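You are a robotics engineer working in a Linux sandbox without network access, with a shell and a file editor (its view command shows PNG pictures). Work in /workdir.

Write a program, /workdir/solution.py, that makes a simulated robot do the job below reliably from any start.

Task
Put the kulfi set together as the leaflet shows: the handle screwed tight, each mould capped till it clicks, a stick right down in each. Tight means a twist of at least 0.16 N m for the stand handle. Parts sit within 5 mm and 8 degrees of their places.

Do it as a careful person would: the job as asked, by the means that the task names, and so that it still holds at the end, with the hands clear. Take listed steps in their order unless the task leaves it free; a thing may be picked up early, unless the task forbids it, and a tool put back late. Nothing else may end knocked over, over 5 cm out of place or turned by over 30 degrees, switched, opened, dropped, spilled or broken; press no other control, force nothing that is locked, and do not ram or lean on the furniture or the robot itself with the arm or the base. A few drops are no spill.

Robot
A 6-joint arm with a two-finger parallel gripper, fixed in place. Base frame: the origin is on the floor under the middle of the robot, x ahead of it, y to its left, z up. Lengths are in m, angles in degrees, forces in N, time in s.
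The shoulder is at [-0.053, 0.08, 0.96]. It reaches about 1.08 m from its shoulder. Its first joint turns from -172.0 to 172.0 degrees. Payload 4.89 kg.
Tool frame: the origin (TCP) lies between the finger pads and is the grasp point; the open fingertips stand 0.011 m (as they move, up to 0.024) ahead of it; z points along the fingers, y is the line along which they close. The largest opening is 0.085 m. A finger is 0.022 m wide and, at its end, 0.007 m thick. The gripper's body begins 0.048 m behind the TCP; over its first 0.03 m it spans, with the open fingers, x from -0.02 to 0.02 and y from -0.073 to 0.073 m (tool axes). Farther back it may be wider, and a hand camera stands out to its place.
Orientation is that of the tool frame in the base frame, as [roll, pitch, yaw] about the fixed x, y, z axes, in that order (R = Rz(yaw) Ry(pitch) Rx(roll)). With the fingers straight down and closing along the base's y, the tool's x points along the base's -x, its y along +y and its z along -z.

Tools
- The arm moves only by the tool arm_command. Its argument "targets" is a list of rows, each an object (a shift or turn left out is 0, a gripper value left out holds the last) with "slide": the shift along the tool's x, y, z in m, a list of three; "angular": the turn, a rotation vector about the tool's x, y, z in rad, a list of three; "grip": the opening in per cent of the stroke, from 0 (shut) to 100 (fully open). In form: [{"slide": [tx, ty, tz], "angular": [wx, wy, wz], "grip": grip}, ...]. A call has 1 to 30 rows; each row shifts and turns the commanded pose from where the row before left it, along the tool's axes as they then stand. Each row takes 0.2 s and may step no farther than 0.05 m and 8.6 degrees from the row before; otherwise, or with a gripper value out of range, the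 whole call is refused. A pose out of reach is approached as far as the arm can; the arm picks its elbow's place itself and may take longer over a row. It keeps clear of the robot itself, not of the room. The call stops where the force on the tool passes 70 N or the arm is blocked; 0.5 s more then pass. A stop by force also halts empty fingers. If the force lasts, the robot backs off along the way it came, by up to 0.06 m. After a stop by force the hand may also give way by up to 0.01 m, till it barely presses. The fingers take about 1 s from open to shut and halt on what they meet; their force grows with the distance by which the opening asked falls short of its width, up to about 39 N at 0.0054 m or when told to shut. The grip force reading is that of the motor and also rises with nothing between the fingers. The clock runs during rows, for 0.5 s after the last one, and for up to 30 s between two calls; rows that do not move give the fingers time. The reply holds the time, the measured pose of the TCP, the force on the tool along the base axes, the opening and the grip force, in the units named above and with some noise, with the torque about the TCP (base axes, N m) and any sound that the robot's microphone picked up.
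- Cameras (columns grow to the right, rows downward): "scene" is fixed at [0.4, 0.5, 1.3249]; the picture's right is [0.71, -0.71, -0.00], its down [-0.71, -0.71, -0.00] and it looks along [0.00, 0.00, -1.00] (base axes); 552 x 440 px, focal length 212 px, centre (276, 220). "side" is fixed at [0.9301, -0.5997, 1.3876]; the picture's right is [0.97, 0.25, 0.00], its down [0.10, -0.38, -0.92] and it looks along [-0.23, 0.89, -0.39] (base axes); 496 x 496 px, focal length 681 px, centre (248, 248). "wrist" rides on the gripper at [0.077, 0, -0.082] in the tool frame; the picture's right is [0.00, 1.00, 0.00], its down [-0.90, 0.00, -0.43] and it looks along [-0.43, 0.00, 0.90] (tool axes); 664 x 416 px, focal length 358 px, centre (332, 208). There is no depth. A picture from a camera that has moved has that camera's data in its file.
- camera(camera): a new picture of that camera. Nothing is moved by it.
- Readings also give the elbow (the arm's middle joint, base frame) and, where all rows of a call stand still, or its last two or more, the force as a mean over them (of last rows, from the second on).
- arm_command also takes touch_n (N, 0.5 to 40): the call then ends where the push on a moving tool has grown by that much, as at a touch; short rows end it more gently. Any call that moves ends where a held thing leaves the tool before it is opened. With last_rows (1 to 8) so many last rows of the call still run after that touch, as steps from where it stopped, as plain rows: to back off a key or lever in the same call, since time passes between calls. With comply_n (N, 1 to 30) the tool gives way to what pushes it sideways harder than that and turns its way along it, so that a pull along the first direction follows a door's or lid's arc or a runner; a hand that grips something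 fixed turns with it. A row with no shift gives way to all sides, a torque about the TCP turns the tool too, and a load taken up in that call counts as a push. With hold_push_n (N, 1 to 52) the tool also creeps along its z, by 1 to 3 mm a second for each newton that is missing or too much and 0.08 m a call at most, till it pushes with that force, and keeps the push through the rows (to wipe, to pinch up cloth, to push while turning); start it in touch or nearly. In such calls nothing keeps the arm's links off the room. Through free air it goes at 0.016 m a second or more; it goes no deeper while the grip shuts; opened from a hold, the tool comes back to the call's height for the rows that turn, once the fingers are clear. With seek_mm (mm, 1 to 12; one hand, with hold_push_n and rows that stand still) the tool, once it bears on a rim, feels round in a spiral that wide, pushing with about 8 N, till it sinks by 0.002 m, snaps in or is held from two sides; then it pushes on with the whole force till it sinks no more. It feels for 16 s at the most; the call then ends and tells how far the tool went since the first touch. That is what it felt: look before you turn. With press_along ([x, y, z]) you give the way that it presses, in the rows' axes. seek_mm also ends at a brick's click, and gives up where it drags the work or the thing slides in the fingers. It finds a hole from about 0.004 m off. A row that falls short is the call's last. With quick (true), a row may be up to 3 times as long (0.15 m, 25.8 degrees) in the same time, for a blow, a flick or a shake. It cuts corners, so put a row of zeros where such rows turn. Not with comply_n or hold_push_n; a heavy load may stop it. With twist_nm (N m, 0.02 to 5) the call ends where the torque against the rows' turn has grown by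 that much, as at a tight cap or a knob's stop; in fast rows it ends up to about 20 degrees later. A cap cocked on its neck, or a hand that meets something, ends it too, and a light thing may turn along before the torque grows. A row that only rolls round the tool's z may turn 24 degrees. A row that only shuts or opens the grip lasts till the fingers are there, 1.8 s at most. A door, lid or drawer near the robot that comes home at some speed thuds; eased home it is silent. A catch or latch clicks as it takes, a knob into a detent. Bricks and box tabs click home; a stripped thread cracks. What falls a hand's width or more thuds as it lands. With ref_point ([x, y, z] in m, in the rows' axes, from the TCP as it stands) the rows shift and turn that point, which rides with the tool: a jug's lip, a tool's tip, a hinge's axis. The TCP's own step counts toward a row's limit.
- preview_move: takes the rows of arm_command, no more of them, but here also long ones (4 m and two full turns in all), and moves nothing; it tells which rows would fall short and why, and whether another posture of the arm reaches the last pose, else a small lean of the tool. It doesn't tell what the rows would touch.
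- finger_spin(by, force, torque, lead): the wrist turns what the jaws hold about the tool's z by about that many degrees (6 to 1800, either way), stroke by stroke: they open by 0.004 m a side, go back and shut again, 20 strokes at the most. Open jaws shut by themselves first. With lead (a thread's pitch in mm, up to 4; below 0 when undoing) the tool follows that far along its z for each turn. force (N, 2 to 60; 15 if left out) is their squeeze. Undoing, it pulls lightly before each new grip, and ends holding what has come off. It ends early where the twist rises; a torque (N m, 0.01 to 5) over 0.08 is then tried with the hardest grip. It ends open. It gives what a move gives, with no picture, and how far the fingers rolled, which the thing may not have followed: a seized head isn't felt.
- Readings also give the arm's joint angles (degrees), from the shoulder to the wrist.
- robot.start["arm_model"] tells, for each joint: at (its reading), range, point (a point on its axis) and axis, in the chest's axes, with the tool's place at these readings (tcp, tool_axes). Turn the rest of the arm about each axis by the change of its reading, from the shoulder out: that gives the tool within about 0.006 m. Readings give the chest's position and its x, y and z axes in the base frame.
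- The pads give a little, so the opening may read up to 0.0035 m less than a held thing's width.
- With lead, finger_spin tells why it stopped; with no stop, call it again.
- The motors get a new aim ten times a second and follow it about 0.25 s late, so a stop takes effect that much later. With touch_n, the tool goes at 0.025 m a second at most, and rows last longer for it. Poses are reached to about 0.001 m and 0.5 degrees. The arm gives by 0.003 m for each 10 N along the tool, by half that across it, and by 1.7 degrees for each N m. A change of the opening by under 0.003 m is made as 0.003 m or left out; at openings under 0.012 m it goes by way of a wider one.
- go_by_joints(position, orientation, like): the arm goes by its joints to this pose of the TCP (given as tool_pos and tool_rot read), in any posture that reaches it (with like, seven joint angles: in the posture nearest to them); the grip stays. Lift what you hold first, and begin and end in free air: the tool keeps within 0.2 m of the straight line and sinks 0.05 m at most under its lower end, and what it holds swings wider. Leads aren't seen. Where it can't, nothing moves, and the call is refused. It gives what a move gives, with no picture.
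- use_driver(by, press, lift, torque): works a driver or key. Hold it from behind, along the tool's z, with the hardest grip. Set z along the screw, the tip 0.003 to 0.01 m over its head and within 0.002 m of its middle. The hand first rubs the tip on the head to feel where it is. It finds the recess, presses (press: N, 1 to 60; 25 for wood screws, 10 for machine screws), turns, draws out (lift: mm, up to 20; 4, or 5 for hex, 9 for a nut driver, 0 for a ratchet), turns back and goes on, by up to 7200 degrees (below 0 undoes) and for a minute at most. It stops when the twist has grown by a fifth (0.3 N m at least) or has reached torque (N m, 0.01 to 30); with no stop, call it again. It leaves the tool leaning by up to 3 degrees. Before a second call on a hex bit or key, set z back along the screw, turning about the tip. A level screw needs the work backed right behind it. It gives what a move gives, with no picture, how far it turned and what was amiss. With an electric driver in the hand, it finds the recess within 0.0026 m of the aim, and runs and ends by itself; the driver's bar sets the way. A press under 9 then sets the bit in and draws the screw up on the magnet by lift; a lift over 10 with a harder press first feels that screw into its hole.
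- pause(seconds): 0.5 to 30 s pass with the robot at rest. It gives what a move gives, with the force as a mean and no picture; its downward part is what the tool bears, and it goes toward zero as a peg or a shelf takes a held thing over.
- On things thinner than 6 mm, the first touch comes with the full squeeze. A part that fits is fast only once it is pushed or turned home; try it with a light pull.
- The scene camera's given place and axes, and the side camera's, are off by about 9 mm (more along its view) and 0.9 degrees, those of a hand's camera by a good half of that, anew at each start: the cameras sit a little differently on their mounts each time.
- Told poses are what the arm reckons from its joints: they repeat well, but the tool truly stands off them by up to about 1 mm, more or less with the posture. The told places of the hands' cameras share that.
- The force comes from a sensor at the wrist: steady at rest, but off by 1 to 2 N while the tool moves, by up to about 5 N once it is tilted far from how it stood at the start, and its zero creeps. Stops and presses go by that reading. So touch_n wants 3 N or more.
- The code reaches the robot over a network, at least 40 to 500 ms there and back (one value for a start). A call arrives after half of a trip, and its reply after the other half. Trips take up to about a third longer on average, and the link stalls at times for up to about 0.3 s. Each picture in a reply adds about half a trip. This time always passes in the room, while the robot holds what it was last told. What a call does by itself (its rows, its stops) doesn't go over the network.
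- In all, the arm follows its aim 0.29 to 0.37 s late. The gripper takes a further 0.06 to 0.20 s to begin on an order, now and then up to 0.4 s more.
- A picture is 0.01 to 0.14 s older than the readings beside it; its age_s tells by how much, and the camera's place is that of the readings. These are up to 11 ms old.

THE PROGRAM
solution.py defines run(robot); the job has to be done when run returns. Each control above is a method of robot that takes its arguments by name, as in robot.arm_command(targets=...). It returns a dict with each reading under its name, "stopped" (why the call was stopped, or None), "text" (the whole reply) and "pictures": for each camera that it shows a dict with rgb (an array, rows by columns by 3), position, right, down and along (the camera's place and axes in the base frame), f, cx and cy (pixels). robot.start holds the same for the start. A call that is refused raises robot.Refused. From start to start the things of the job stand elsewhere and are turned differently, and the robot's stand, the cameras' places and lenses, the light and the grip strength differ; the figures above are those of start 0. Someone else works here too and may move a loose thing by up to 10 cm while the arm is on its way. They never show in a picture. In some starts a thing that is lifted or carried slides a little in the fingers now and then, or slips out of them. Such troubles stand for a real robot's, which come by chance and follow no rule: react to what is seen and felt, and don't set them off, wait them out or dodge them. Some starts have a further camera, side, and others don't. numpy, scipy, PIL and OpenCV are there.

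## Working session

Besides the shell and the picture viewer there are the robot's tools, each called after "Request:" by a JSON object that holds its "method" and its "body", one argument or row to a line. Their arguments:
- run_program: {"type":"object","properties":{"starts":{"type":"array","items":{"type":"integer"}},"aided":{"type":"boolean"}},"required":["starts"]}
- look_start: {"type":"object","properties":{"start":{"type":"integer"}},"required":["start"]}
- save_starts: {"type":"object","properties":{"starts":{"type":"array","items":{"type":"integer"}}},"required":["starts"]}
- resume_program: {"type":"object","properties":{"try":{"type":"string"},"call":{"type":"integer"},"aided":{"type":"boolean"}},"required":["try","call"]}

Start 0 reads:
time: 0.0
tool_pos: [0.2657, 0.5211, 1.0176]
tool_rot: [180.0, 0.0, 179.9]
wrist_force: [0.0, 0.0, 0.0]
moment: [0.0, 0.0, 0.0]
finger_gap: 0.0851
grasp_force: 0.2
joint angles: [54.6, 9.6, 0.0, 98.2, 107.7, 90.0, 54.7]
elbow: [0.095, 0.0621, 1.3792]
chest position: [0.0, -0.0001, 0.9601]
chest axes: [[1.0, 0.0, 0.0], [0.0, 1.0, 0.0], [0.0, 0.0, 1.0]]
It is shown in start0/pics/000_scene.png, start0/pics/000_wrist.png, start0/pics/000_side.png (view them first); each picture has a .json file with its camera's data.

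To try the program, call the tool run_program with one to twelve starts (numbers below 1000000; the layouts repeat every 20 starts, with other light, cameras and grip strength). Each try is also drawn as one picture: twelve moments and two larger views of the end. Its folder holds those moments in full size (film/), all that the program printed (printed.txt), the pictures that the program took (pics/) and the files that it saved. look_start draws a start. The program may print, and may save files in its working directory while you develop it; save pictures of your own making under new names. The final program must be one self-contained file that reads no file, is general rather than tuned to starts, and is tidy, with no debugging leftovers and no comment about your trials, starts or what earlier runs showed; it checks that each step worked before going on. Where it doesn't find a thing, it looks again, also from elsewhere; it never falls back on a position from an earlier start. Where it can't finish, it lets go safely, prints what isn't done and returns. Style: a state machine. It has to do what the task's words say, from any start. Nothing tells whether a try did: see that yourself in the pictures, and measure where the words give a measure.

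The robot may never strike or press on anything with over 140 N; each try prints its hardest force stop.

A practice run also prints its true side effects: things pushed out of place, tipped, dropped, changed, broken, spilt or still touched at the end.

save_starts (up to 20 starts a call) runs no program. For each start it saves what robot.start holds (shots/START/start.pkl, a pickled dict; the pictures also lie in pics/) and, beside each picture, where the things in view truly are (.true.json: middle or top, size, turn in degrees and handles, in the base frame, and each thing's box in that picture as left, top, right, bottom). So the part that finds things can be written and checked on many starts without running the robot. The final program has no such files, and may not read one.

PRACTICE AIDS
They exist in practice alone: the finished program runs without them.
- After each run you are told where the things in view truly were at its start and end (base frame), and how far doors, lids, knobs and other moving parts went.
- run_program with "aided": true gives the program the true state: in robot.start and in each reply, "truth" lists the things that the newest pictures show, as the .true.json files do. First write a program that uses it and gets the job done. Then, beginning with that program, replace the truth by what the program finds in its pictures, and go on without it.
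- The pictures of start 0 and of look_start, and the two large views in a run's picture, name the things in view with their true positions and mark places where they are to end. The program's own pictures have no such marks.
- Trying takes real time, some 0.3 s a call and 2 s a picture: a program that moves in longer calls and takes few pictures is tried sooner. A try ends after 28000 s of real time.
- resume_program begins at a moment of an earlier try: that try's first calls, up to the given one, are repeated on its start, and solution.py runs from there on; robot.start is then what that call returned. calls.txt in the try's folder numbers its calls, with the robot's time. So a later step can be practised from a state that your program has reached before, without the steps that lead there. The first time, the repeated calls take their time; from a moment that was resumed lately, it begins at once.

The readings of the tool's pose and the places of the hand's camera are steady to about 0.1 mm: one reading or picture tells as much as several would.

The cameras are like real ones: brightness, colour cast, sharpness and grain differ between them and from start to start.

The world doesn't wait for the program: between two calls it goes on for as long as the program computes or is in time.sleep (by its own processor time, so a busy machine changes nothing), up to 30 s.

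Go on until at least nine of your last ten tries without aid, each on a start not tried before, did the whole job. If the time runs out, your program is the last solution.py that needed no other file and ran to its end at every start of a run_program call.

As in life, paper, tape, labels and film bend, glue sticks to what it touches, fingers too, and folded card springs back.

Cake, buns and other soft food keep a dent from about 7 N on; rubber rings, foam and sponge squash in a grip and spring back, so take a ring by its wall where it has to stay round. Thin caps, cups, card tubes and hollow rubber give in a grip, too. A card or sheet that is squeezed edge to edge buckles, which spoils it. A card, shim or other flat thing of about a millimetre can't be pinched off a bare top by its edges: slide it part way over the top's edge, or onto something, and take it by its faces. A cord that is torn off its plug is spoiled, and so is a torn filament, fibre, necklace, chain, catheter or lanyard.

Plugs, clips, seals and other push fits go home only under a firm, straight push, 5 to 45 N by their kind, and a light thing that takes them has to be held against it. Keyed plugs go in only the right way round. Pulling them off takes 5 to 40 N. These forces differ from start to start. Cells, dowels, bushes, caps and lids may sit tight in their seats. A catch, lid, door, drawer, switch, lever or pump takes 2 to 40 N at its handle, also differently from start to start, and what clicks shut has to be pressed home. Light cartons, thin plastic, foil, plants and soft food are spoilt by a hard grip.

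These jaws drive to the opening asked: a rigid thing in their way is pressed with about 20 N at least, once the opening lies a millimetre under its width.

```bash
cd /workdir; ls -laR . | head -50; cat start0/pics/*.json; nproc; python3 -V
```

```text
.:
total 16
drwxr-xr-x  4 agent agent 4096 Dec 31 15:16 .
drwxr-xr-x 22 root  root  4096 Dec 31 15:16 ..
drwxr-xr-x  2 agent agent 4096 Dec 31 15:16 pics
drwxr-xr-x  3 agent agent 4096 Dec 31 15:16 start0

./pics:
total 8
drwxr-xr-x 2 agent agent 4096 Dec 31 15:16 .
drwxr-xr-x 4 agent agent 4096 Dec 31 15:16 ..

./start0:
total 12
drwxr-xr-x 3 agent agent 4096 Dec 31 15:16 .
drwxr-xr-x 4 agent agent 4096 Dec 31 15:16 ..
drwxr-xr-x 2 agent agent 4096 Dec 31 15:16 pics

./start0/pics:
total 1188
drwxr-xr-x 2 agent agent   4096 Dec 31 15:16 .
drwxr-xr-x 3 agent agent   4096 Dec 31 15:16 ..
-rw-r--r-- 1 agent agent    192 Jan  1  1970 000_scene.json
-rw-r--r-- 1 agent agent 373876 Jan  1  1970 000_scene.png
-rw-r--r-- 1 agent agent    197 Jan  1  1970 000_side.json
-rw-r--r-- 1 agent agent 426201 Jan  1  1970 000_side.png
-rw-r--r-- 1 agent agent    192 Jan  1  1970 000_wrist.json
-rw-r--r-- 1 agent agent 387718 Jan  1  1970 000_wrist.png
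{"position": [0.4, 0.5, 1.3249], "right": [0.7071, -0.7071, -0.002], "down": [-0.7071, -0.7071, -0.0046], "along": [0.0018, 0.0047, -1.0], "f": 212.0, "cx": 276.0, "cy": 220.0, "age_s": 0.047}{"position": [0.9301, -0.5997, 1.3876], "right": [0.9675, 0.2529, 0.0], "down": [0.0998, -0.3818, -0.9189], "along": [-0.2324, 0.889, -0.3946], "f": 681.4, "cx": 248.0, "cy": 248.0, "age_s": 0.033}{"position": [0.189, 0.5209, 1.0991], "right": [0.0003, 1.0, -0.0008], "down": [0.9032, 0.0, 0.4292], "along": [0.4292, -0.0008, -0.9032], "f": 358.4, "cx": 332.0, "cy": 208.0, "age_s": 0.036}2
Python 3.13.15
```

View /workdir/start0/pics/000_scene.png

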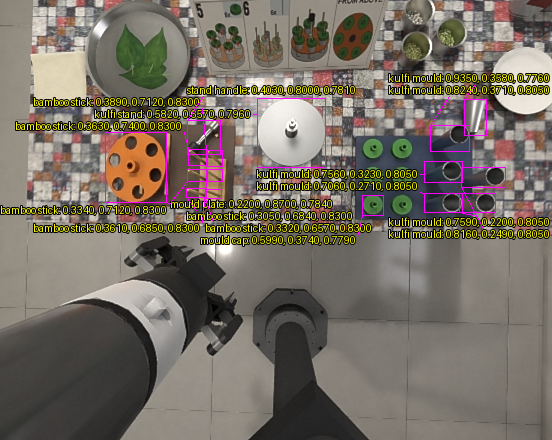

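View /workdir/start0/pics/000_wrist.png

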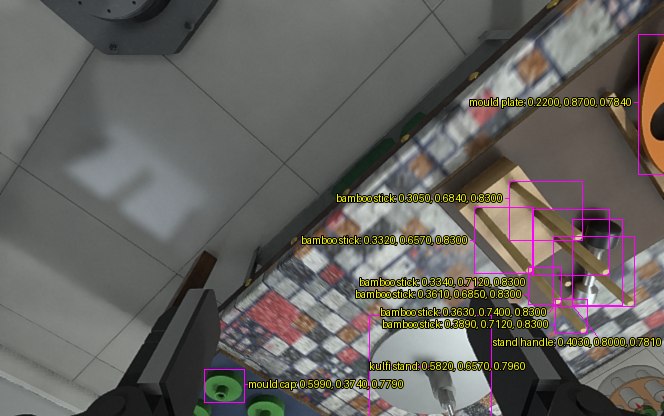

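View /workdir/start0/pics/000_side.png

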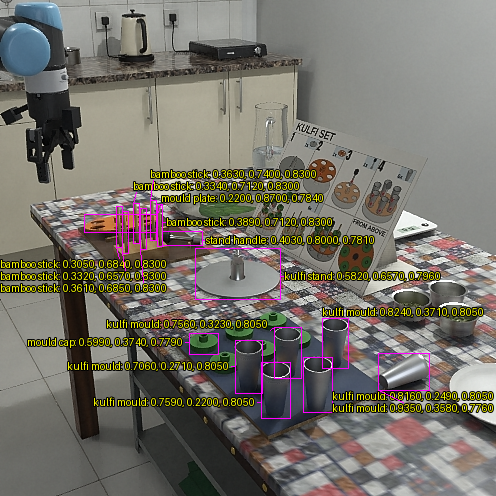

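Request:
{"method": "save_starts", "body": {
  "starts": [0,1,2,3,4,5,6,7,8,9,10,11,12,13,14,15,16,17,18,19]
}}

```text
shots/0: start.pkl, pics/000_scene.true.json, pics/000_wrist.true.json, pics/000_side.true.json
shots/1: start.pkl, pics/000_scene.true.json, pics/000_wrist.true.json, pics/000_side.true.json
shots/2: start.pkl, pics/000_scene.true.json, pics/000_wrist.true.json, pics/000_side.true.json
shots/3: start.pkl, pics/000_scene.true.json, pics/000_wrist.true.json, pics/000_side.true.json
shots/4: start.pkl, pics/000_scene.true.json, pics/000_wrist.true.json, pics/000_side.true.json
shots/5: start.pkl, pics/000_scene.true.json, pics/000_wrist.true.json, pics/000_side.true.json
shots/6: start.pkl, pics/000_scene.true.json, pics/000_wrist.true.json, pics/000_side.true.json
shots/7: start.pkl, pics/000_scene.true.json, pics/000_wrist.true.json, pics/000_side.true.json
shots/8: start.pkl, pics/000_scene.true.json, pics/000_wrist.true.json, pics/000_side.true.json
shots/9: start.pkl, pics/000_scene.true.json, pics/000_wrist.true.json, pics/000_side.true.json
shots/10: start.pkl, pics/000_scene.true.json, pics/000_wrist.true.json, pics/000_side.true.json
shots/11: start.pkl, pics/000_scene.true.json, pics/000_wrist.true.json, pics/000_side.true.json
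shots/12: start.pkl, pics/000_scene.true.json, pics/000_wrist.true.json, pics/000_side.true.json
shots/13: start.pkl, pics/000_scene.true.json, pics/000_wrist.true.json, pics/000_side.true.json
shots/14: start.pkl, pics/000_scene.true.json, pics/000_wrist.true.json, pics/000_side.true.json
shots/15: start.pkl, pics/000_scene.true.json, pics/000_wrist.true.json, pics/000_side.true.json
shots/16: start.pkl, pics/000_scene.true.json, pics/000_wrist.true.json, pics/000_side.true.json
shots/17: start.pkl, pics/000_scene.true.json, pics/000_wrist.true.json, pics/000_side.true.json
shots/18: start.pkl, pics/000_scene.true.json, pics/000_wrist.true.json, pics/000_side.true.json
shots/19: start.pkl, pics/000_scene.true.json, pics/000_wrist.true.json, pics/000_side.true.json
```

```bash
cd /workdir; ls -R shots | head -40; ls pics | head
```

```text
shots:
0
1
10
11
12
13
14
15
16
17
18
19
2
3
4
5
6
7
8
9

shots/0:
pics
start.pkl

shots/0/pics:
000_scene.json
000_scene.png
000_scene.true.json
000_side.json
000_side.png
000_side.true.json
000_wrist.json
000_wrist.png
000_wrist.true.json

shots/1:
pics
start.pkl
```

```bash
cd /workdir; cat shots/0/pics/000_scene.true.json; echo; cat shots/0/pics/000_side.true.json; python3 -c "
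import pickle
d=pickle.load(open('shots/0/start.pkl','rb'))
for k,v in d.items():
    if k=='pictures':
        for c,p in v.items(): print(c,{a:(b if a!='rgb' else b.shape) for a,b in p.items()})
    else: print(k,v)
"
```

```text
{"time_s": 0.0, "things": [{"name": "kulfi stand", "centre": [0.582, 0.657, 0.796], "size": [0.18, 0.18, 0.073], "yaw": 31.0, "tilt": 0, "foot_top_z": [0.76, 0.833], "box": [257, 98, 325, 167]}, {"name": "mould plate", "centre": [0.22, 0.87, 0.784], "size": [0.182, 0.179, 0.018], "yaw": 56.0, "tilt": 10, "foot_top_z": [0.757, 0.811], "box": [105, 132, 166, 202]}, {"name": "kulfi mould", "centre": [0.706, 0.271, 0.805], "size": [0.042, 0.042, 0.075], "yaw": -44.0, "tilt": 0, "foot_top_z": [0.768, 0.843], "box": [424, 193, 462, 212]}, {"name": "bamboo stick", "centre": [0.305, 0.684, 0.83], "size": [0.007, 0.007, 0.125], "yaw": -46.0, "tilt": 0, "foot_top_z": [0.768, 0.893], "box": [186, 188, 206, 197]}, {"name": "kulfi mould", "centre": [0.756, 0.323, 0.805], "size": [0.042, 0.042, 0.075], "yaw": -44.0, "tilt": 0, "foot_top_z": [0.768, 0.843], "box": [424, 161, 462, 182]}, {"name": "bamboo stick", "centre": [0.334, 0.712, 0.83], "size": [0.007, 0.007, 0.125], "yaw": -46.0, "tilt": 0, "foot_top_z": [0.768, 0.893], "box": [187, 169, 207, 181]}, {"name": "kulfi mould", "centre": [0.824, 0.371, 0.805], "size": [0.042, 0.042, 0.075], "yaw": -160.0, "tilt": 0, "foot_top_z": [0.768, 0.843], "box": [430, 125, 469, 151]}, {"name": "bamboo stick", "centre": [0.363, 0.74, 0.83], "size": [0.007, 0.007, 0.125], "yaw": -46.0, "tilt": 0, "foot_top_z": [0.768, 0.893], "box": [188, 149, 207, 165]}, {"name": "kulfi mould", "centre": [0.759, 0.22, 0.805], "size": [0.042, 0.042, 0.075], "yaw": -44.0, "tilt": 0, "foot_top_z": [0.768, 0.843], "box": [459, 193, 495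, 212]}, {"name": "bamboo stick", "centre": [0.332, 0.657, 0.83], "size": [0.007, 0.007, 0.125], "yaw": -46.0, "tilt": 0, "foot_top_z": [0.768, 0.893], "box": [205, 189, 221, 198]}, {"name": "kulfi mould", "centre": [0.816, 0.249, 0.805], "size": [0.042, 0.042, 0.075], "yaw": 42.0, "tilt": 0, "foot_top_z": [0.768, 0.843], "box": [461, 167, 505, 187]}, {"name": "bamboo stick", "centre": [0.361, 0.685, 0.83], "size": [0.007, 0.007, 0.125], "yaw": -46.0, "tilt": 0, "foot_top_z": [0.768, 0.893], "box": [206, 169, 222, 181]}, {"name": "kulfi mould", "centre": [0.935, 0.358, 0.776], "size": [0.042, 0.042, 0.075], "yaw": 139.0, "tilt": 84, "foot_top_z": [0.743, 0.81], "box": [464, 99, 486, 135]}, {"name": "bamboo stick", "centre": [0.389, 0.712, 0.83], "size": [0.007, 0.007, 0.125], "yaw": -46.0, "tilt": 0, "foot_top_z": [0.768, 0.893], "box": [206, 150, 222, 166]}, {"name": "stand handle", "centre": [0.403, 0.8, 0.781], "size": [0.028, 0.028, 0.1], "yaw": 5.0, "tilt": 88, "foot_top_z": [0.765, 0.797], "box": [187, 120, 220, 154]}, {"name": "mould cap", "centre": [0.599, 0.374, 0.779], "size": [0.049, 0.049, 0.022], "yaw": -44.0, "tilt": 0, "foot_top_z": [0.768, 0.79], "box": [362, 195, 383, 215]}]}
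{"time_s": 0.0, "things": [{"name": "kulfi stand", "centre": [0.582, 0.657, 0.796], "size": [0.18, 0.18, 0.073], "yaw": 31.0, "tilt": 0, "foot_top_z": [0.76, 0.833], "box": [195, 248, 280, 299]}, {"name": "mould plate", "centre": [0.22, 0.87, 0.784], "size": [0.182, 0.179, 0.018], "yaw": 56.0, "tilt": 10, "foot_top_z": [0.757, 0.811], "box": [84, 214, 157, 232]}, {"name": "kulfi mould", "centre": [0.706, 0.271, 0.805], "size": [0.042, 0.042, 0.075], "yaw": -44.0, "tilt": 0, "foot_top_z": [0.768, 0.843], "box": [235, 340, 262, 393]}, {"name": "bamboo stick", "centre": [0.305, 0.684, 0.83], "size": [0.007, 0.007, 0.125], "yaw": -46.0, "tilt": 0, "foot_top_z": [0.768, 0.893], "box": [116, 206, 122, 247]}, {"name": "kulfi mould", "centre": [0.756, 0.323, 0.805], "size": [0.042, 0.042, 0.075], "yaw": -44.0, "tilt": 0, "foot_top_z": [0.768, 0.843], "box": [274, 327, 301, 378]}, {"name": "bamboo stick", "centre": [0.334, 0.712, 0.83], "size": [0.007, 0.007, 0.125], "yaw": -46.0, "tilt": 0, "foot_top_z": [0.768, 0.893], "box": [133, 203, 139, 243]}, {"name": "kulfi mould", "centre": [0.824, 0.371, 0.805], "size": [0.042, 0.042, 0.075], "yaw": -160.0, "tilt": 0, "foot_top_z": [0.768, 0.843], "box": [322, 318, 348, 368]}, {"name": "bamboo stick", "centre": [0.363, 0.74, 0.83], "size": [0.007, 0.007, 0.125], "yaw": -46.0, "tilt": 0, "foot_top_z": [0.768, 0.893], "box": [150, 200, 156, 240]}, {"name": "kulfi mould", "centre": [0.759, 0.22, 0.805], "size": [0.042, 0.042, 0.075], "yaw": -44.0, "tilt": 0, "foot_top_z": [0.768, 0.843], "box": [261, 362, 290, 418]}, {"name": "bamboo stick", "centre": [0.332, 0.657, 0.83], "size": [0.007, 0.007, 0.125], "yaw": -46.0, "tilt": 0, "foot_top_z": [0.768, 0.893], "box": [122, 211, 128, 253]}, {"name": "kulfi mould", "centre": [0.816, 0.249, 0.805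], "size": [0.042, 0.042, 0.075], "yaw": 42.0, "tilt": 0, "foot_top_z": [0.768, 0.843], "box": [303, 357, 332, 412]}, {"name": "bamboo stick", "centre": [0.361, 0.685, 0.83], "size": [0.007, 0.007, 0.125], "yaw": -46.0, "tilt": 0, "foot_top_z": [0.768, 0.893], "box": [140, 208, 146, 249]}, {"name": "kulfi mould", "centre": [0.935, 0.358, 0.776], "size": [0.042, 0.042, 0.075], "yaw": 139.0, "tilt": 84, "foot_top_z": [0.743, 0.81], "box": [378, 353, 429, 390]}, {"name": "bamboo stick", "centre": [0.389, 0.712, 0.83], "size": [0.007, 0.007, 0.125], "yaw": -46.0, "tilt": 0, "foot_top_z": [0.768, 0.893], "box": [157, 204, 162, 246]}, {"name": "stand handle", "centre": [0.403, 0.8, 0.781], "size": [0.028, 0.028, 0.1], "yaw": 5.0, "tilt": 88, "foot_top_z": [0.765, 0.797], "box": [162, 231, 202, 245]}, {"name": "mould cap", "centre": [0.599, 0.374, 0.779], "size": [0.049, 0.049, 0.022], "yaw": -44.0, "tilt": 0, "foot_top_z": [0.768, 0.79], "box": [189, 333, 218, 354]}]}stopped None
text time: 0.0
tool_pos: [0.2657, 0.5211, 1.0176]
tool_rot: [180.0, 0.0, 179.9]
wrist_force: [0.0, 0.0, 0.0]
moment: [0.0, 0.0, 0.0]
finger_gap: 0.0851
grasp_force: 0.2
joint angles: [54.6, 9.6, 0.0, 98.2, 107.7, 90.0, 54.7]
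elbow: [0.095, 0.0621, 1.3792]
chest position: [0.0, -0.0001, 0.9601]
chest axes: [[1.0, 0.0, 0.0], [0.0, 1.0, 0.0], [0.0, 0.0, 1.0]]
time 0.0
tool_pos [0.2657, 0.5211, 1.0176]
tool_rot [180.0, 0.0, 179.9]
wrist_force [0.0, 0.0, 0.0]
moment [0.0, 0.0, 0.0]
finger_gap 0.0851
grasp_force 0.2
joint angles [54.6, 9.6, 0.0, 98.2, 107.7, 90.0, 54.7]
elbow [0.095, 0.0621, 1.3792]
chest position [0.0, -0.0001, 0.9601]
chest axes [[1.0, 0.0, 0.0], [0.0, 1.0, 0.0], [0.0, 0.0, 1.0]]
scene {'position': array([0.4   , 0.5   , 1.3249]), 'right': array([ 0.7071, -0.7071, -0.002 ]), 'down': array([-0.7071, -0.7071, -0.0046]), 'along': array([ 0.0018,  0.0047, -1.    ]), 'f': 212.0, 'cx': 276.0, 'cy': 220.0, 'age_s': 0.047, 'rgb': (440, 552, 3)}
wrist {'position': array([0.189 , 0.5209, 1.0991]), 'right': array([ 3.e-04,  1.e+00, -8.e-04]), 'down': array([0.9032, 0.    , 0.4292]), 'along': array([ 4.292e-01, -8.000e-04, -9.032e-01]), 'f': 358.4, 'cx': 332.0, 'cy': 208.0, 'age_s': 0.036, 'rgb': (416, 664, 3)}
side {'position': array([ 0.9301, -0.5997,  1.3876]), 'right': array([0.9675, 0.2529, 0.    ]), 'down': array([ 0.0998, -0.3818, -0.9189]), 'along': array([-0.2324,  0.889 , -0.3946]), 'f': 681.4, 'cx': 248.0, 'cy': 248.0, 'age_s': 0.033, 'rgb': (496, 496, 3)}
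arm_model {'at': [54.61, 9.55, 0.0, 98.2, 107.74, 89.97, 54.67], 'range': [[-170.0, 170.0], [-95.0, 112.0], [0.0, 0.0], [2.0, 164.0], [-66.0, 273.0], [-170.0, 170.0], [-175.0, 175.0]], 'point': [[0.06, 0.0, 0.0], [-0.0525, 0.0799, 0.0], [-0.0525, 0.0799, 0.0], [0.0951, 0.0615, 0.4191], [0.3114, 0.3659, 0.2996], [0.2078, 0.4394, 0.2996], [0.2657, 0.521, 0.1996]], 'axis': [[0.0, 0.0, 1.0], [-0.8152, 0.5792, 0.0], [0.0, 0.0, 0.0], [-0.8152, 0.5792, 0.0], [0.8152, -0.5792, 0.0], [-0.5792, -0.8152, 0.0002], [-0.0005, 0.0001, -1.0]], 'slides': [False, False, False, False, False, False, False], 'tcp': [0.2656, 0.521, 0.0575], 'tool_axes': [[-1.0, 0.001, 0.0005], [0.001, 1.0, 0.0001], [-0.0005, 0.0001, -1.0]]}
```

```bash
cd /workdir; mkdir -p v; python3 -c "
from PIL import Image
im=Image.open('shots/0/pics/000_side.png').crop((60,100,460,440)).resize((1400,1190),Image.LANCZOS); im.save('v/a.png')
im=Image.open('shots/0/pics/000_scene.png').crop((0,0,552,250)).resize((1656,750),Image.LANCZOS); im.save('v/b.png')
"
```

```text
(no output)
```

View /workdir/v/a.png

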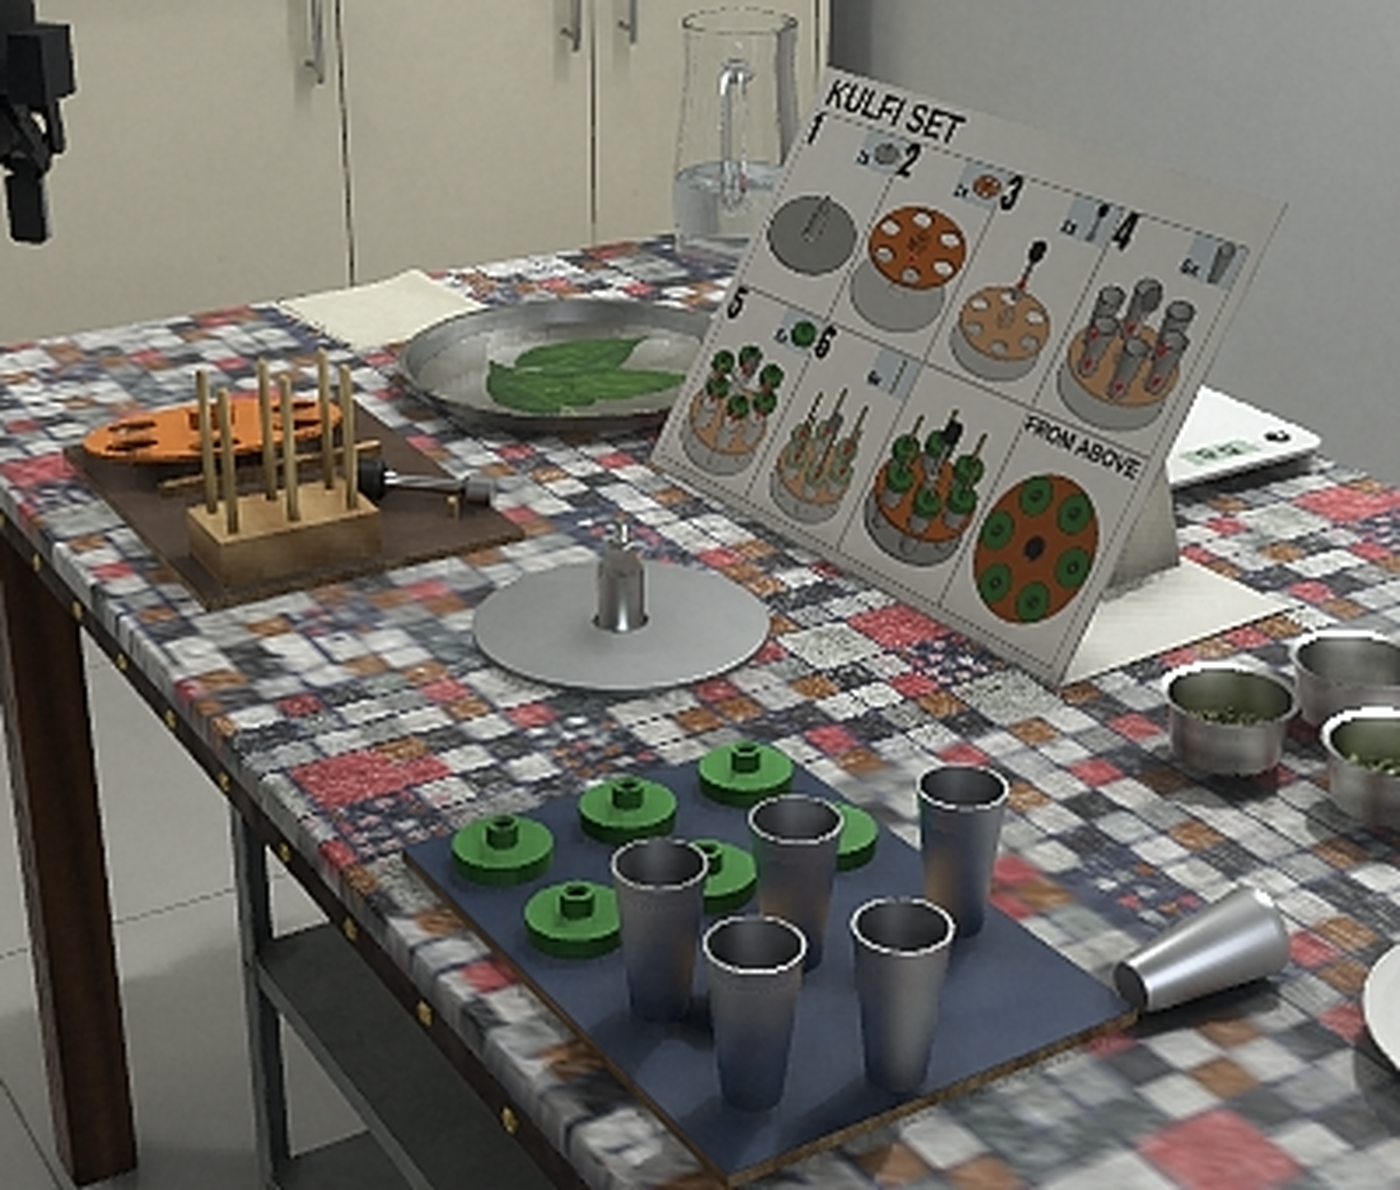

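View /workdir/v/b.png

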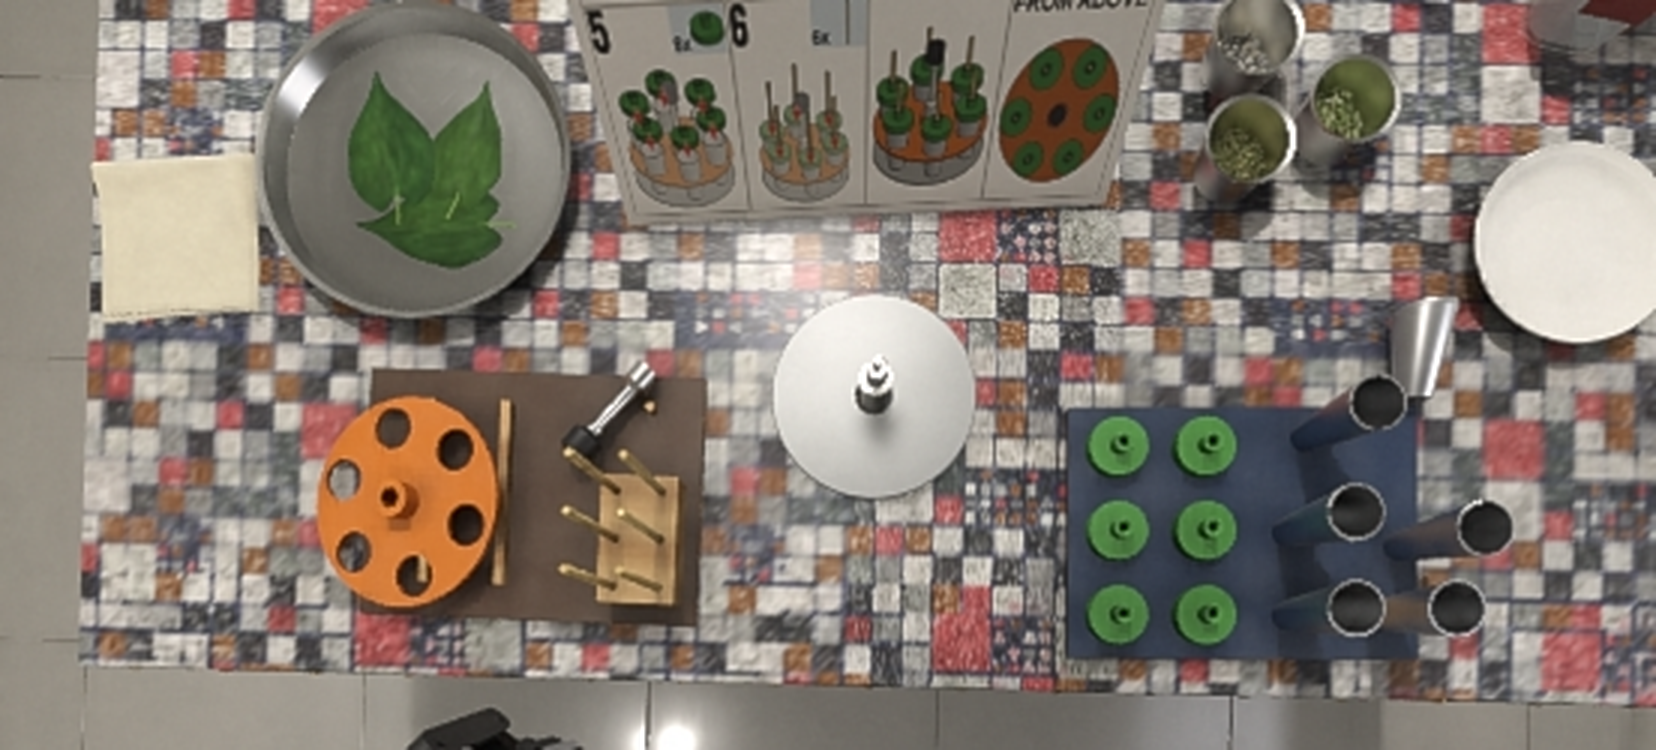

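```bash
cd /workdir; python3 -c "
from PIL import Image, ImageDraw
for g in range(4):
    W=Image.new('RGB',(1656,1500))
    for k in range(5):
        s=g*5+k
        im=Image.open(f'shots/{s}/pics/000_scene.png'); print(s,im.size)
        im=im.crop((0,20,552,300)).resize((828,420),Image.LANCZOS)
        ImageDraw.Draw(im).text((5,5),str(s),fill=(255,255,0),font_size=30)
        W.paste(im,((k%2)*828,(k//2)*420))
    W.crop((0,0,1656,1260)).save(f'v/g{g}.png')
"
python3 -c "
import json,pickle
for s in range(20):
    d=pickle.load(open(f'shots/{s}/start.pkl','rb'))
    print('==',s,d['tool_pos'],d['tool_rot'],d['joint angles'],d['chest position'],d['chest axes'][0],d['pictures']['scene']['position'],d['pictures']['scene']['f'],d['pictures']['wrist']['f'],list(d['pictures']))
    T=json.load(open(f'shots/{s}/pics/000_scene.true.json'))['things']
    for t in T:
        if t['name'] in('kulfi stand','mould plate','stand handle') or t['tilt']>3: print('   ',t['name'],t['centre'],t['size'],t['yaw'],t['tilt'],t['foot_top_z'])
    import collections; print('   ',dict(collections.Counter(t['name'] for t in T)))
"
```

```text
0 (552, 440)
1 (552, 440)
2 (552, 440)
3 (552, 440)
4 (552, 440)
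5 (552, 440)
6 (552, 440)
7 (552, 440)
8 (552, 440)
9 (552, 440)
10 (552, 440)
11 (552, 440)
12 (552, 440)
13 (552, 440)
14 (552, 440)
15 (552, 440)
16 (552, 440)
17 (552, 440)
18 (552, 440)
19 (552, 440)
== 0 [0.2657, 0.5211, 1.0176] [180.0, 0.0, 179.9] [54.6, 9.6, 0.0, 98.2, 107.7, 90.0, 54.7] [0.0, -0.0001, 0.9601] [1.0, 0.0, 0.0] [0.4    0.5    1.3249] 212.0 358.4 ['scene', 'wrist', 'side']
    kulfi stand [0.582, 0.657, 0.796] [0.18, 0.18, 0.073] 31.0 0 [0.76, 0.833]
    mould plate [0.22, 0.87, 0.784] [0.182, 0.179, 0.018] 56.0 10 [0.757, 0.811]
    kulfi mould [0.935, 0.358, 0.776] [0.042, 0.042, 0.075] 139.0 84 [0.743, 0.81]
    stand handle [0.403, 0.8, 0.781] [0.028, 0.028, 0.1] 5.0 88 [0.765, 0.797]
    {'kulfi stand': 1, 'mould plate': 1, 'kulfi mould': 6, 'bamboo stick': 6, 'stand handle': 1, 'mould cap': 1}
== 1 [0.4541, 0.4432, 1.0399] [179.9, 0.0, -180.0] [35.3, 13.1, 0.0, 90.5, 103.6, 90.0, 35.2] [-0.0002, 0.0001, 0.9599] [1.0, 0.0, 0.0] [0.0554 0.6523 1.3273] 212.7 358.4 ['scene', 'wrist', 'side']
    kulfi stand [0.511, 0.68, 0.796] [0.18, 0.18, 0.073] -40.0 0 [0.76, 0.833]
    mould plate [0.164, 0.961, 0.783] [0.182, 0.179, 0.018] -34.0 9 [0.757, 0.809]
    kulfi mould [0.85, 0.338, 0.776] [0.042, 0.042, 0.075] -132.0 84 [0.747, 0.806]
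    stand handle [0.359, 0.865, 0.777] [0.028, 0.028, 0.1] 57.0 94 [0.759, 0.794]
    {'kulfi stand': 1, 'mould plate': 1, 'kulfi mould': 6, 'bamboo stick': 6, 'stand handle': 1, 'mould cap': 1}
== 2 [0.5451, 0.1304, 1.0416] [-180.0, 0.1, -180.0] [-0.5, 0.7, 0.0, 104.3, 105.1, 90.0, -0.4] [-0.0001, -0.0001, 0.9599] [1.0, 0.0004, 0.0] [0.0582 0.4985 1.3281] 196.4 358.4 ['scene', 'wrist', 'side']
    kulfi stand [0.493, 0.773, 0.796] [0.18, 0.18, 0.073] -140.0 0 [0.76, 0.833]
    mould plate [0.117, 0.976, 0.784] [0.182, 0.179, 0.018] -178.0 10 [0.754, 0.815]
    stand handle [0.374, 0.921, 0.778] [0.028, 0.028, 0.1] 108.0 82 [0.757, 0.799]
    mould cap [0.499, 0.519, 0.778] [0.049, 0.049, 0.022] 28.0 18 [0.758, 0.797]
    {'kulfi stand': 1, 'mould plate': 1, 'kulfi mould': 6, 'bamboo stick': 6, 'stand handle': 1, 'mould cap': 1}
== 3 [0.446, 0.2011, 1.1125] [-180.0, 0.0, 180.0] [9.6, -10.5, 0.0, 103.9, 93.5, 90.0, 9.6] [-0.0001, -0.0001, 0.9599] [1.0, 0.0, 0.0] [ 0.2183 -0.6381  1.3333] 243.4 358.4 ['scene', 'wrist', 'side']
    kulfi stand [0.416, 0.702, 0.796] [0.18, 0.18, 0.073] -163.0 0 [0.76, 0.833]
    mould plate [0.049, 0.947, 0.783] [0.182, 0.179, 0.018] 25.0 9 [0.756, 0.809]
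    kulfi mould [0.776, 0.363, 0.776] [0.042, 0.042, 0.075] 57.0 84 [0.743, 0.81]
    stand handle [0.315, 0.904, 0.778] [0.028, 0.028, 0.1] -49.0 82 [0.754, 0.802]
    {'kulfi stand': 1, 'mould plate': 1, 'kulfi mould': 6, 'bamboo stick': 6, 'stand handle': 1, 'mould cap': 1}
== 4 [0.5214, 0.3351, 1.0288] [179.9, 0.0, -179.9] [22.3, 10.4, 0.0, 95.4, 105.9, 89.9, 22.3] [0.0001, -0.0001, 0.9601] [1.0, 0.0004, 0.0] [0.224  0.501  1.3266] 211.5 358.4 ['scene', 'wrist', 'side']
    kulfi stand [0.385, 0.591, 0.796] [0.18, 0.18, 0.073] 13.0 0 [0.76, 0.833]
    mould plate [0.167, 0.881, 0.787] [0.182, 0.179, 0.018] -80.0 0 [0.778, 0.796]
    kulfi mould [0.741, 0.26, 0.777] [0.042, 0.042, 0.075] -122.0 84 [0.752, 0.802]
    stand handle [0.282, 0.764, 0.818] [0.028, 0.028, 0.1] -46.0 0 [0.768, 0.868]
    {'kulfi stand': 1, 'mould plate': 1, 'kulfi mould': 6, 'bamboo stick': 6, 'stand handle': 1, 'mould cap': 1}
== 5 [0.5816, 0.2806, 1.0114] [-180.0, 0.1, -179.9] [15.2, 14.0, 0.0, 93.6, 107.8, 90.0, 15.1] [-0.0, -0.0, 0.9602] [1.0, 0.0, 0.0] [0.3989 0.6452 1.487 ] 185.0 358.4 ['scene', 'wrist', 'side']
    kulfi stand [0.392, 0.742, 0.796] [0.18, 0.18, 0.073] -34.0 0 [0.76, 0.833]
    mould plate [-0.023, 0.965, 0.781] [0.182, 0.179, 0.018] 120.0 8 [0.757, 0.806]
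    stand handle [0.209, 0.943, 0.778] [0.028, 0.028, 0.1] -33.0 82 [0.757, 0.799]
    mould cap [0.377, 0.506, 0.777] [0.049, 0.049, 0.022] 61.0 15 [0.757, 0.796]
    {'kulfi stand': 1, 'mould plate': 1, 'kulfi mould': 6, 'bamboo stick': 6, 'stand handle': 1, 'mould cap': 1}
== 6 [0.6053, 0.1377, 1.1042] [180.0, 0.0, 180.0] [0.4, 7.5, 0.0, 87.6, 95.1, 90.0, 0.4] [-0.0, 0.0001, 0.9603] [1.0, 0.0004, 0.0] [0.0551 0.6473 1.4873] 185.0 358.4 ['scene', 'wrist', 'side']
    kulfi stand [0.475, 0.659, 0.796] [0.18, 0.18, 0.073] -31.0 0 [0.76, 0.833]
    mould plate [0.121, 0.926, 0.787] [0.182, 0.179, 0.018] -158.0 0 [0.778, 0.796]
    kulfi mould [0.816, 0.329, 0.777] [0.042, 0.042, 0.075] 73.0 84 [0.744, 0.81]
    stand handle [0.344, 0.838, 0.781] [0.028, 0.028, 0.1] 80.0 88 [0.765, 0.797]
    {'kulfi stand': 1, 'mould plate': 1, 'kulfi mould': 6, 'bamboo stick': 6, 'stand handle': 1, 'mould cap': 1}
== 7 [0.443, 0.272, 1.1036] [180.0, -0.1, -179.9] [18.8, -5.3, 0.0, 100.8, 95.4, 90.0, 18.8] [0.0, -0.0001, 0.96] [1.0, 0.0, 0.0] [0.223  0.4984 1.4863] 185.0 358.4 ['scene', 'wrist', 'side']
    kulfi stand [0.347, 0.646, 0.796] [0.18, 0.18, 0.073] -142.0 0 [0.76, 0.833]
    mould plate [0.061, 0.917, 0.787] [0.182, 0.179, 0.018] 3.0 0 [0.778, 0.796]
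    kulfi mould [0.723, 0.435, 0.777] [0.042, 0.042, 0.075] -47.0 84 [0.744, 0.809]
    stand handle [0.191, 0.831, 0.781] [0.028, 0.028, 0.1] 138.0 88 [0.763, 0.799]
    mould cap [0.37, 0.446, 0.777] [0.049, 0.049, 0.022] 85.0 14 [0.758, 0.795]
    {'kulfi stand': 1, 'mould plate': 1, 'kulfi mould': 6, 'bamboo stick': 6, 'stand handle': 1, 'mould cap': 1}
== 8 [0.4086, 0.2127, 1.0979] [179.9, 0.1, -180.0] [12.2, -14.4, 0.0, 109.1, 94.8, 90.0, 12.3] [0.0, 0.0001, 0.96] [1.0, 0.0, 0.0] [0.2228 0.6469 1.4866] 193.2 358.4 ['scene', 'wrist', 'side']
    kulfi stand [0.51, 0.789, 0.796] [0.18, 0.18, 0.073] -23.0 0 [0.76, 0.833]
    mould plate [0.095, 0.976, 0.782] [0.182, 0.179, 0.018] 148.0 8 [0.759, 0.805]
    stand handle [0.307, 0.942, 0.781] [0.028, 0.028, 0.1] -151.0 88 [0.765, 0.797]
    {'kulfi stand': 1, 'mould plate': 1, 'kulfi mould': 6, 'bamboo stick': 6, 'stand handle': 1, 'mould cap': 1}
== 9 [0.3212, 0.3059, 1.0262] [-179.9, 0.0, 179.8] [30.1, -13.4, 0.0, 118.9, 105.6, 90.1, 30.3] [0.0001, -0.0, 0.9601] [1.0, 0.0, 0.0] [0.2208 0.6477 1.4851] 193.7 358.4 ['scene', 'wrist', 'side']
    kulfi stand [0.389, 0.627, 0.796] [0.18, 0.18, 0.073] -47.0 0 [0.76, 0.833]
    mould plate [-0.019, 0.909, 0.781] [0.182, 0.179, 0.018] 27.0 8 [0.756, 0.805]
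    stand handle [0.208, 0.876, 0.781] [0.028, 0.028, 0.1] -82.0 87 [0.76, 0.802]
    {'kulfi stand': 1, 'mould plate': 1, 'kulfi mould': 6, 'bamboo stick': 6, 'stand handle': 1, 'mould cap': 1}
== 10 [0.5594, 0.039, 1.0916] [-180.0, 0.1, -180.0] [-11.0, -0.9, 0.0, 98.4, 97.7, 90.0, -11.0] [0.0, -0.0, 0.9599] [1.0, 0.0, 0.0] [0.0552 0.6472 1.4874] 185.0 358.4 ['scene', 'wrist', 'side']
    kulfi stand [0.474, 0.617, 0.796] [0.18, 0.18, 0.073] 109.0 0 [0.76, 0.833]
    mould plate [0.123, 0.888, 0.787] [0.182, 0.179, 0.018] -154.0 10 [0.759, 0.815]
    stand handle [0.354, 0.777, 0.778] [0.028, 0.028, 0.1] -42.0 81 [0.752, 0.803]
    {'kulfi stand': 1, 'mould plate': 1, 'kulfi mould': 6, 'bamboo stick': 6, 'stand handle': 1, 'mould cap': 1}
== 11 [0.5578, 0.0601, 1.0703] [179.9, 0.0, 179.9] [-8.6, -0.3, 0.0, 101.0, 100.7, 89.9, -8.6] [0.0001, -0.0, 0.96] [1.0, 0.0, 0.0] [0.056  0.6469 1.4879] 226.8 358.4 ['scene', 'wrist', 'side']
    kulfi stand [0.52, 0.577, 0.796] [0.18, 0.18, 0.073] 60.0 0 [0.76, 0.833]
    mould plate [0.228, 0.815, 0.787] [0.182, 0.179, 0.018] -50.0 0 [0.778, 0.796]
    kulfi mould [0.895, 0.271, 0.776] [0.042, 0.042, 0.075] 40.0 84 [0.743, 0.81]
    stand handle [0.343, 0.719, 0.781] [0.028, 0.028, 0.1] -32.0 87 [0.764, 0.797]
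    {'kulfi stand': 1, 'mould plate': 1, 'kulfi mould': 6, 'bamboo stick': 6, 'stand handle': 1, 'mould cap': 1}
== 12 [0.2796, 0.5035, 1.0875] [180.0, 0.0, 180.0] [52.4, 6.0, 0.0, 91.8, 97.8, 90.0, 52.4] [0.0, 0.0, 0.96] [1.0, 0.0, 0.0] [0.4038 0.5044 1.4873] 185.0 358.4 ['scene', 'wrist', 'side']
    kulfi stand [0.421, 0.739, 0.796] [0.18, 0.18, 0.073] 45.0 0 [0.76, 0.833]
    mould plate [0.073, 0.944, 0.786] [0.182, 0.179, 0.018] 167.0 10 [0.756, 0.816]
    kulfi mould [0.683, 0.275, 0.776] [0.042, 0.042, 0.075] 34.0 84 [0.743, 0.81]
    kulfi mould [0.765, 0.36, 0.776] [0.042, 0.042, 0.075] -156.0 84 [0.747, 0.806]
    stand handle [0.273, 0.9, 0.781] [0.028, 0.028, 0.1] -76.0 88 [0.765, 0.797]
    {'kulfi stand': 1, 'mould plate': 1, 'kulfi mould': 6, 'bamboo stick': 6, 'stand handle': 1, 'mould cap': 1}
== 13 [0.5961, 0.0925, 1.0468] [-180.0, 0.0, -180.0] [-4.5, 6.3, 0.0, 97.5, 103.8, 90.0, -4.4] [0.0, -0.0, 0.9602] [1.0, 0.0004, 0.0] [0.055  0.6471 1.4872] 185.0 358.4 ['scene', 'wrist', 'side']
    kulfi stand [0.407, 0.657, 0.796] [0.18, 0.18, 0.073] -142.0 0 [0.76, 0.833]
    mould plate [0.031, 0.909, 0.782] [0.182, 0.179, 0.018] -135.0 9 [0.759, 0.805]
    stand handle [0.251, 0.803, 0.781] [0.028, 0.028, 0.1] -51.0 88 [0.765, 0.797]
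    {'kulfi stand': 1, 'mould plate': 1, 'kulfi mould': 6, 'bamboo stick': 6, 'stand handle': 1, 'mould cap': 1}
== 14 [0.4193, 0.2652, 1.0494] [180.0, 0.0, -180.0] [19.0, -7.5, 0.0, 110.8, 103.3, 90.0, 19.0] [-0.0, -0.0, 0.9599] [1.0, 0.0, 0.0] [0.0544 0.6474 1.486 ] 204.5 358.4 ['scene', 'wrist', 'side']
    kulfi stand [0.412, 0.624, 0.796] [0.18, 0.18, 0.073] 64.0 0 [0.76, 0.833]
    mould plate [0.157, 0.905, 0.787] [0.182, 0.179, 0.018] -114.0 0 [0.778, 0.796]
    stand handle [0.295, 0.815, 0.781] [0.028, 0.028, 0.1] 60.0 88 [0.765, 0.797]
    {'kulfi stand': 1, 'mould plate': 1, 'kulfi mould': 6, 'bamboo stick': 6, 'stand handle': 1, 'mould cap': 1}
== 15 [0.5598, 0.0266, 1.0145] [180.0, 0.0, -180.0] [-12.5, 1.6, 0.0, 107.5, 109.1, 90.0, -12.5] [-0.0001, -0.0002, 0.9601] [1.0, 0.0, 0.0] [0.2229 0.6461 1.4868] 185.0 358.4 ['scene', 'wrist', 'side']
    kulfi stand [0.57, 0.613, 0.796] [0.18, 0.18, 0.073] 46.0 0 [0.76, 0.833]
    mould plate [0.263, 0.935, 0.785] [0.182, 0.179, 0.018] -138.0 10 [0.761, 0.81]
    kulfi mould [0.968, 0.377, 0.776] [0.042, 0.042, 0.075] -84.0 84 [0.747, 0.806]
    stand handle [0.485, 0.783, 0.776] [0.028, 0.028, 0.1] -8.0 94 [0.754, 0.799]
    mould cap [0.599, 0.391, 0.777] [0.049, 0.049, 0.022] 139.0 16 [0.759, 0.796]
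    {'kulfi stand': 1, 'mould plate': 1, 'kulfi mould': 6, 'bamboo stick': 6, 'stand handle': 1, 'mould cap': 1}
== 16 [0.2977, 0.3705, 1.0925] [-179.9, 0.0, 180.0] [39.6, -9.5, 0.0, 106.0, 96.4, 90.1, 39.7] [-0.0, 0.0001, 0.96] [1.0, 0.0, 0.0] [0.4004 0.6473 1.3252] 185.0 358.4 ['scene', 'wrist', 'side']
    kulfi stand [0.584, 0.679, 0.796] [0.18, 0.18, 0.073] -32.0 0 [0.76, 0.833]
    mould plate [0.312, 0.904, 0.787] [0.182, 0.179, 0.018] -59.0 0 [0.778, 0.796]
    stand handle [0.432, 0.794, 0.781] [0.028, 0.028, 0.1] -29.0 88 [0.765, 0.797]
    mould cap [0.591, 0.431, 0.776] [0.049, 0.049, 0.022] 11.0 12 [0.758, 0.793]
    {'kulfi stand': 1, 'mould plate': 1, 'kulfi mould': 6, 'bamboo stick': 6, 'stand handle': 1, 'mould cap': 1}
== 17 [0.5823, 0.1248, 1.0675] [-180.0, -0.1, 180.0] [-1.0, 4.8, 0.0, 96.1, 100.8, 90.0, -1.0] [-0.0002, -0.0001, 0.9599] [1.0, 0.0004, 0.0] [0.4026 0.4962 1.4867] 185.0 358.4 ['scene', 'wrist', 'side']
    kulfi stand [0.54, 0.635, 0.796] [0.18, 0.18, 0.073] 31.0 0 [0.76, 0.833]
    mould plate [0.267, 0.849, 0.787] [0.182, 0.179, 0.018] -150.0 0 [0.778, 0.796]
    kulfi mould [0.872, 0.418, 0.776] [0.042, 0.042, 0.075] 142.0 84 [0.743, 0.81]
    stand handle [0.455, 0.79, 0.778] [0.028, 0.028, 0.1] 72.0 82 [0.757, 0.799]
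    {'kulfi stand': 1, 'mould plate': 1, 'kulfi mould': 6, 'bamboo stick': 6, 'stand handle': 1, 'mould cap': 1}
== 18 [0.5594, -0.0975, 1.0849] [-180.0, 0.0, -179.9] [-26.3, 0.4, 0.0, 98.1, 98.5, 90.0, -26.4] [-0.0001, 0.0001, 0.96] [1.0, 0.0004, 0.0] [0.0538 0.647  1.4869] 185.0 358.4 ['scene', 'wrist', 'side']
    kulfi stand [0.48, 0.657, 0.796] [0.18, 0.18, 0.073] -50.0 0 [0.76, 0.833]
    mould plate [0.12, 0.838, 0.784] [0.182, 0.179, 0.018] 176.0 9 [0.754, 0.813]
    kulfi mould [0.86, 0.364, 0.776] [0.042, 0.042, 0.075] 146.0 84 [0.747, 0.806]
    stand handle [0.316, 0.738, 0.781] [0.028, 0.028, 0.1] 125.0 88 [0.765, 0.797]
    {'kulfi stand': 1, 'mould plate': 1, 'kulfi mould': 6, 'bamboo stick': 6, 'stand handle': 1, 'mould cap': 1}
== 19 [0.5138, 0.2241, 1.0113] [180.0, 0.0, -179.9] [10.9, 2.5, 0.0, 107.1, 109.6, 90.0, 10.9] [-0.0001, 0.0001, 0.96] [1.0, 0.0, 0.0] [0.0545 0.6471 1.4871] 226.8 358.4 ['scene', 'wrist', 'side']
    kulfi stand [0.451, 0.592, 0.796] [0.18, 0.18, 0.073] 41.0 0 [0.76, 0.833]
    mould plate [0.165, 0.876, 0.781] [0.182, 0.179, 0.018] 47.0 8 [0.76, 0.803]
    stand handle [0.344, 0.801, 0.778] [0.028, 0.028, 0.1] 169.0 82 [0.754, 0.802]
    mould cap [0.483, 0.403, 0.777] [0.049, 0.049, 0.022] -146.0 14 [0.758, 0.795]
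    {'kulfi stand': 1, 'mould plate': 1, 'kulfi mould': 6, 'bamboo stick': 6, 'stand handle': 1, 'mould cap': 1}
```

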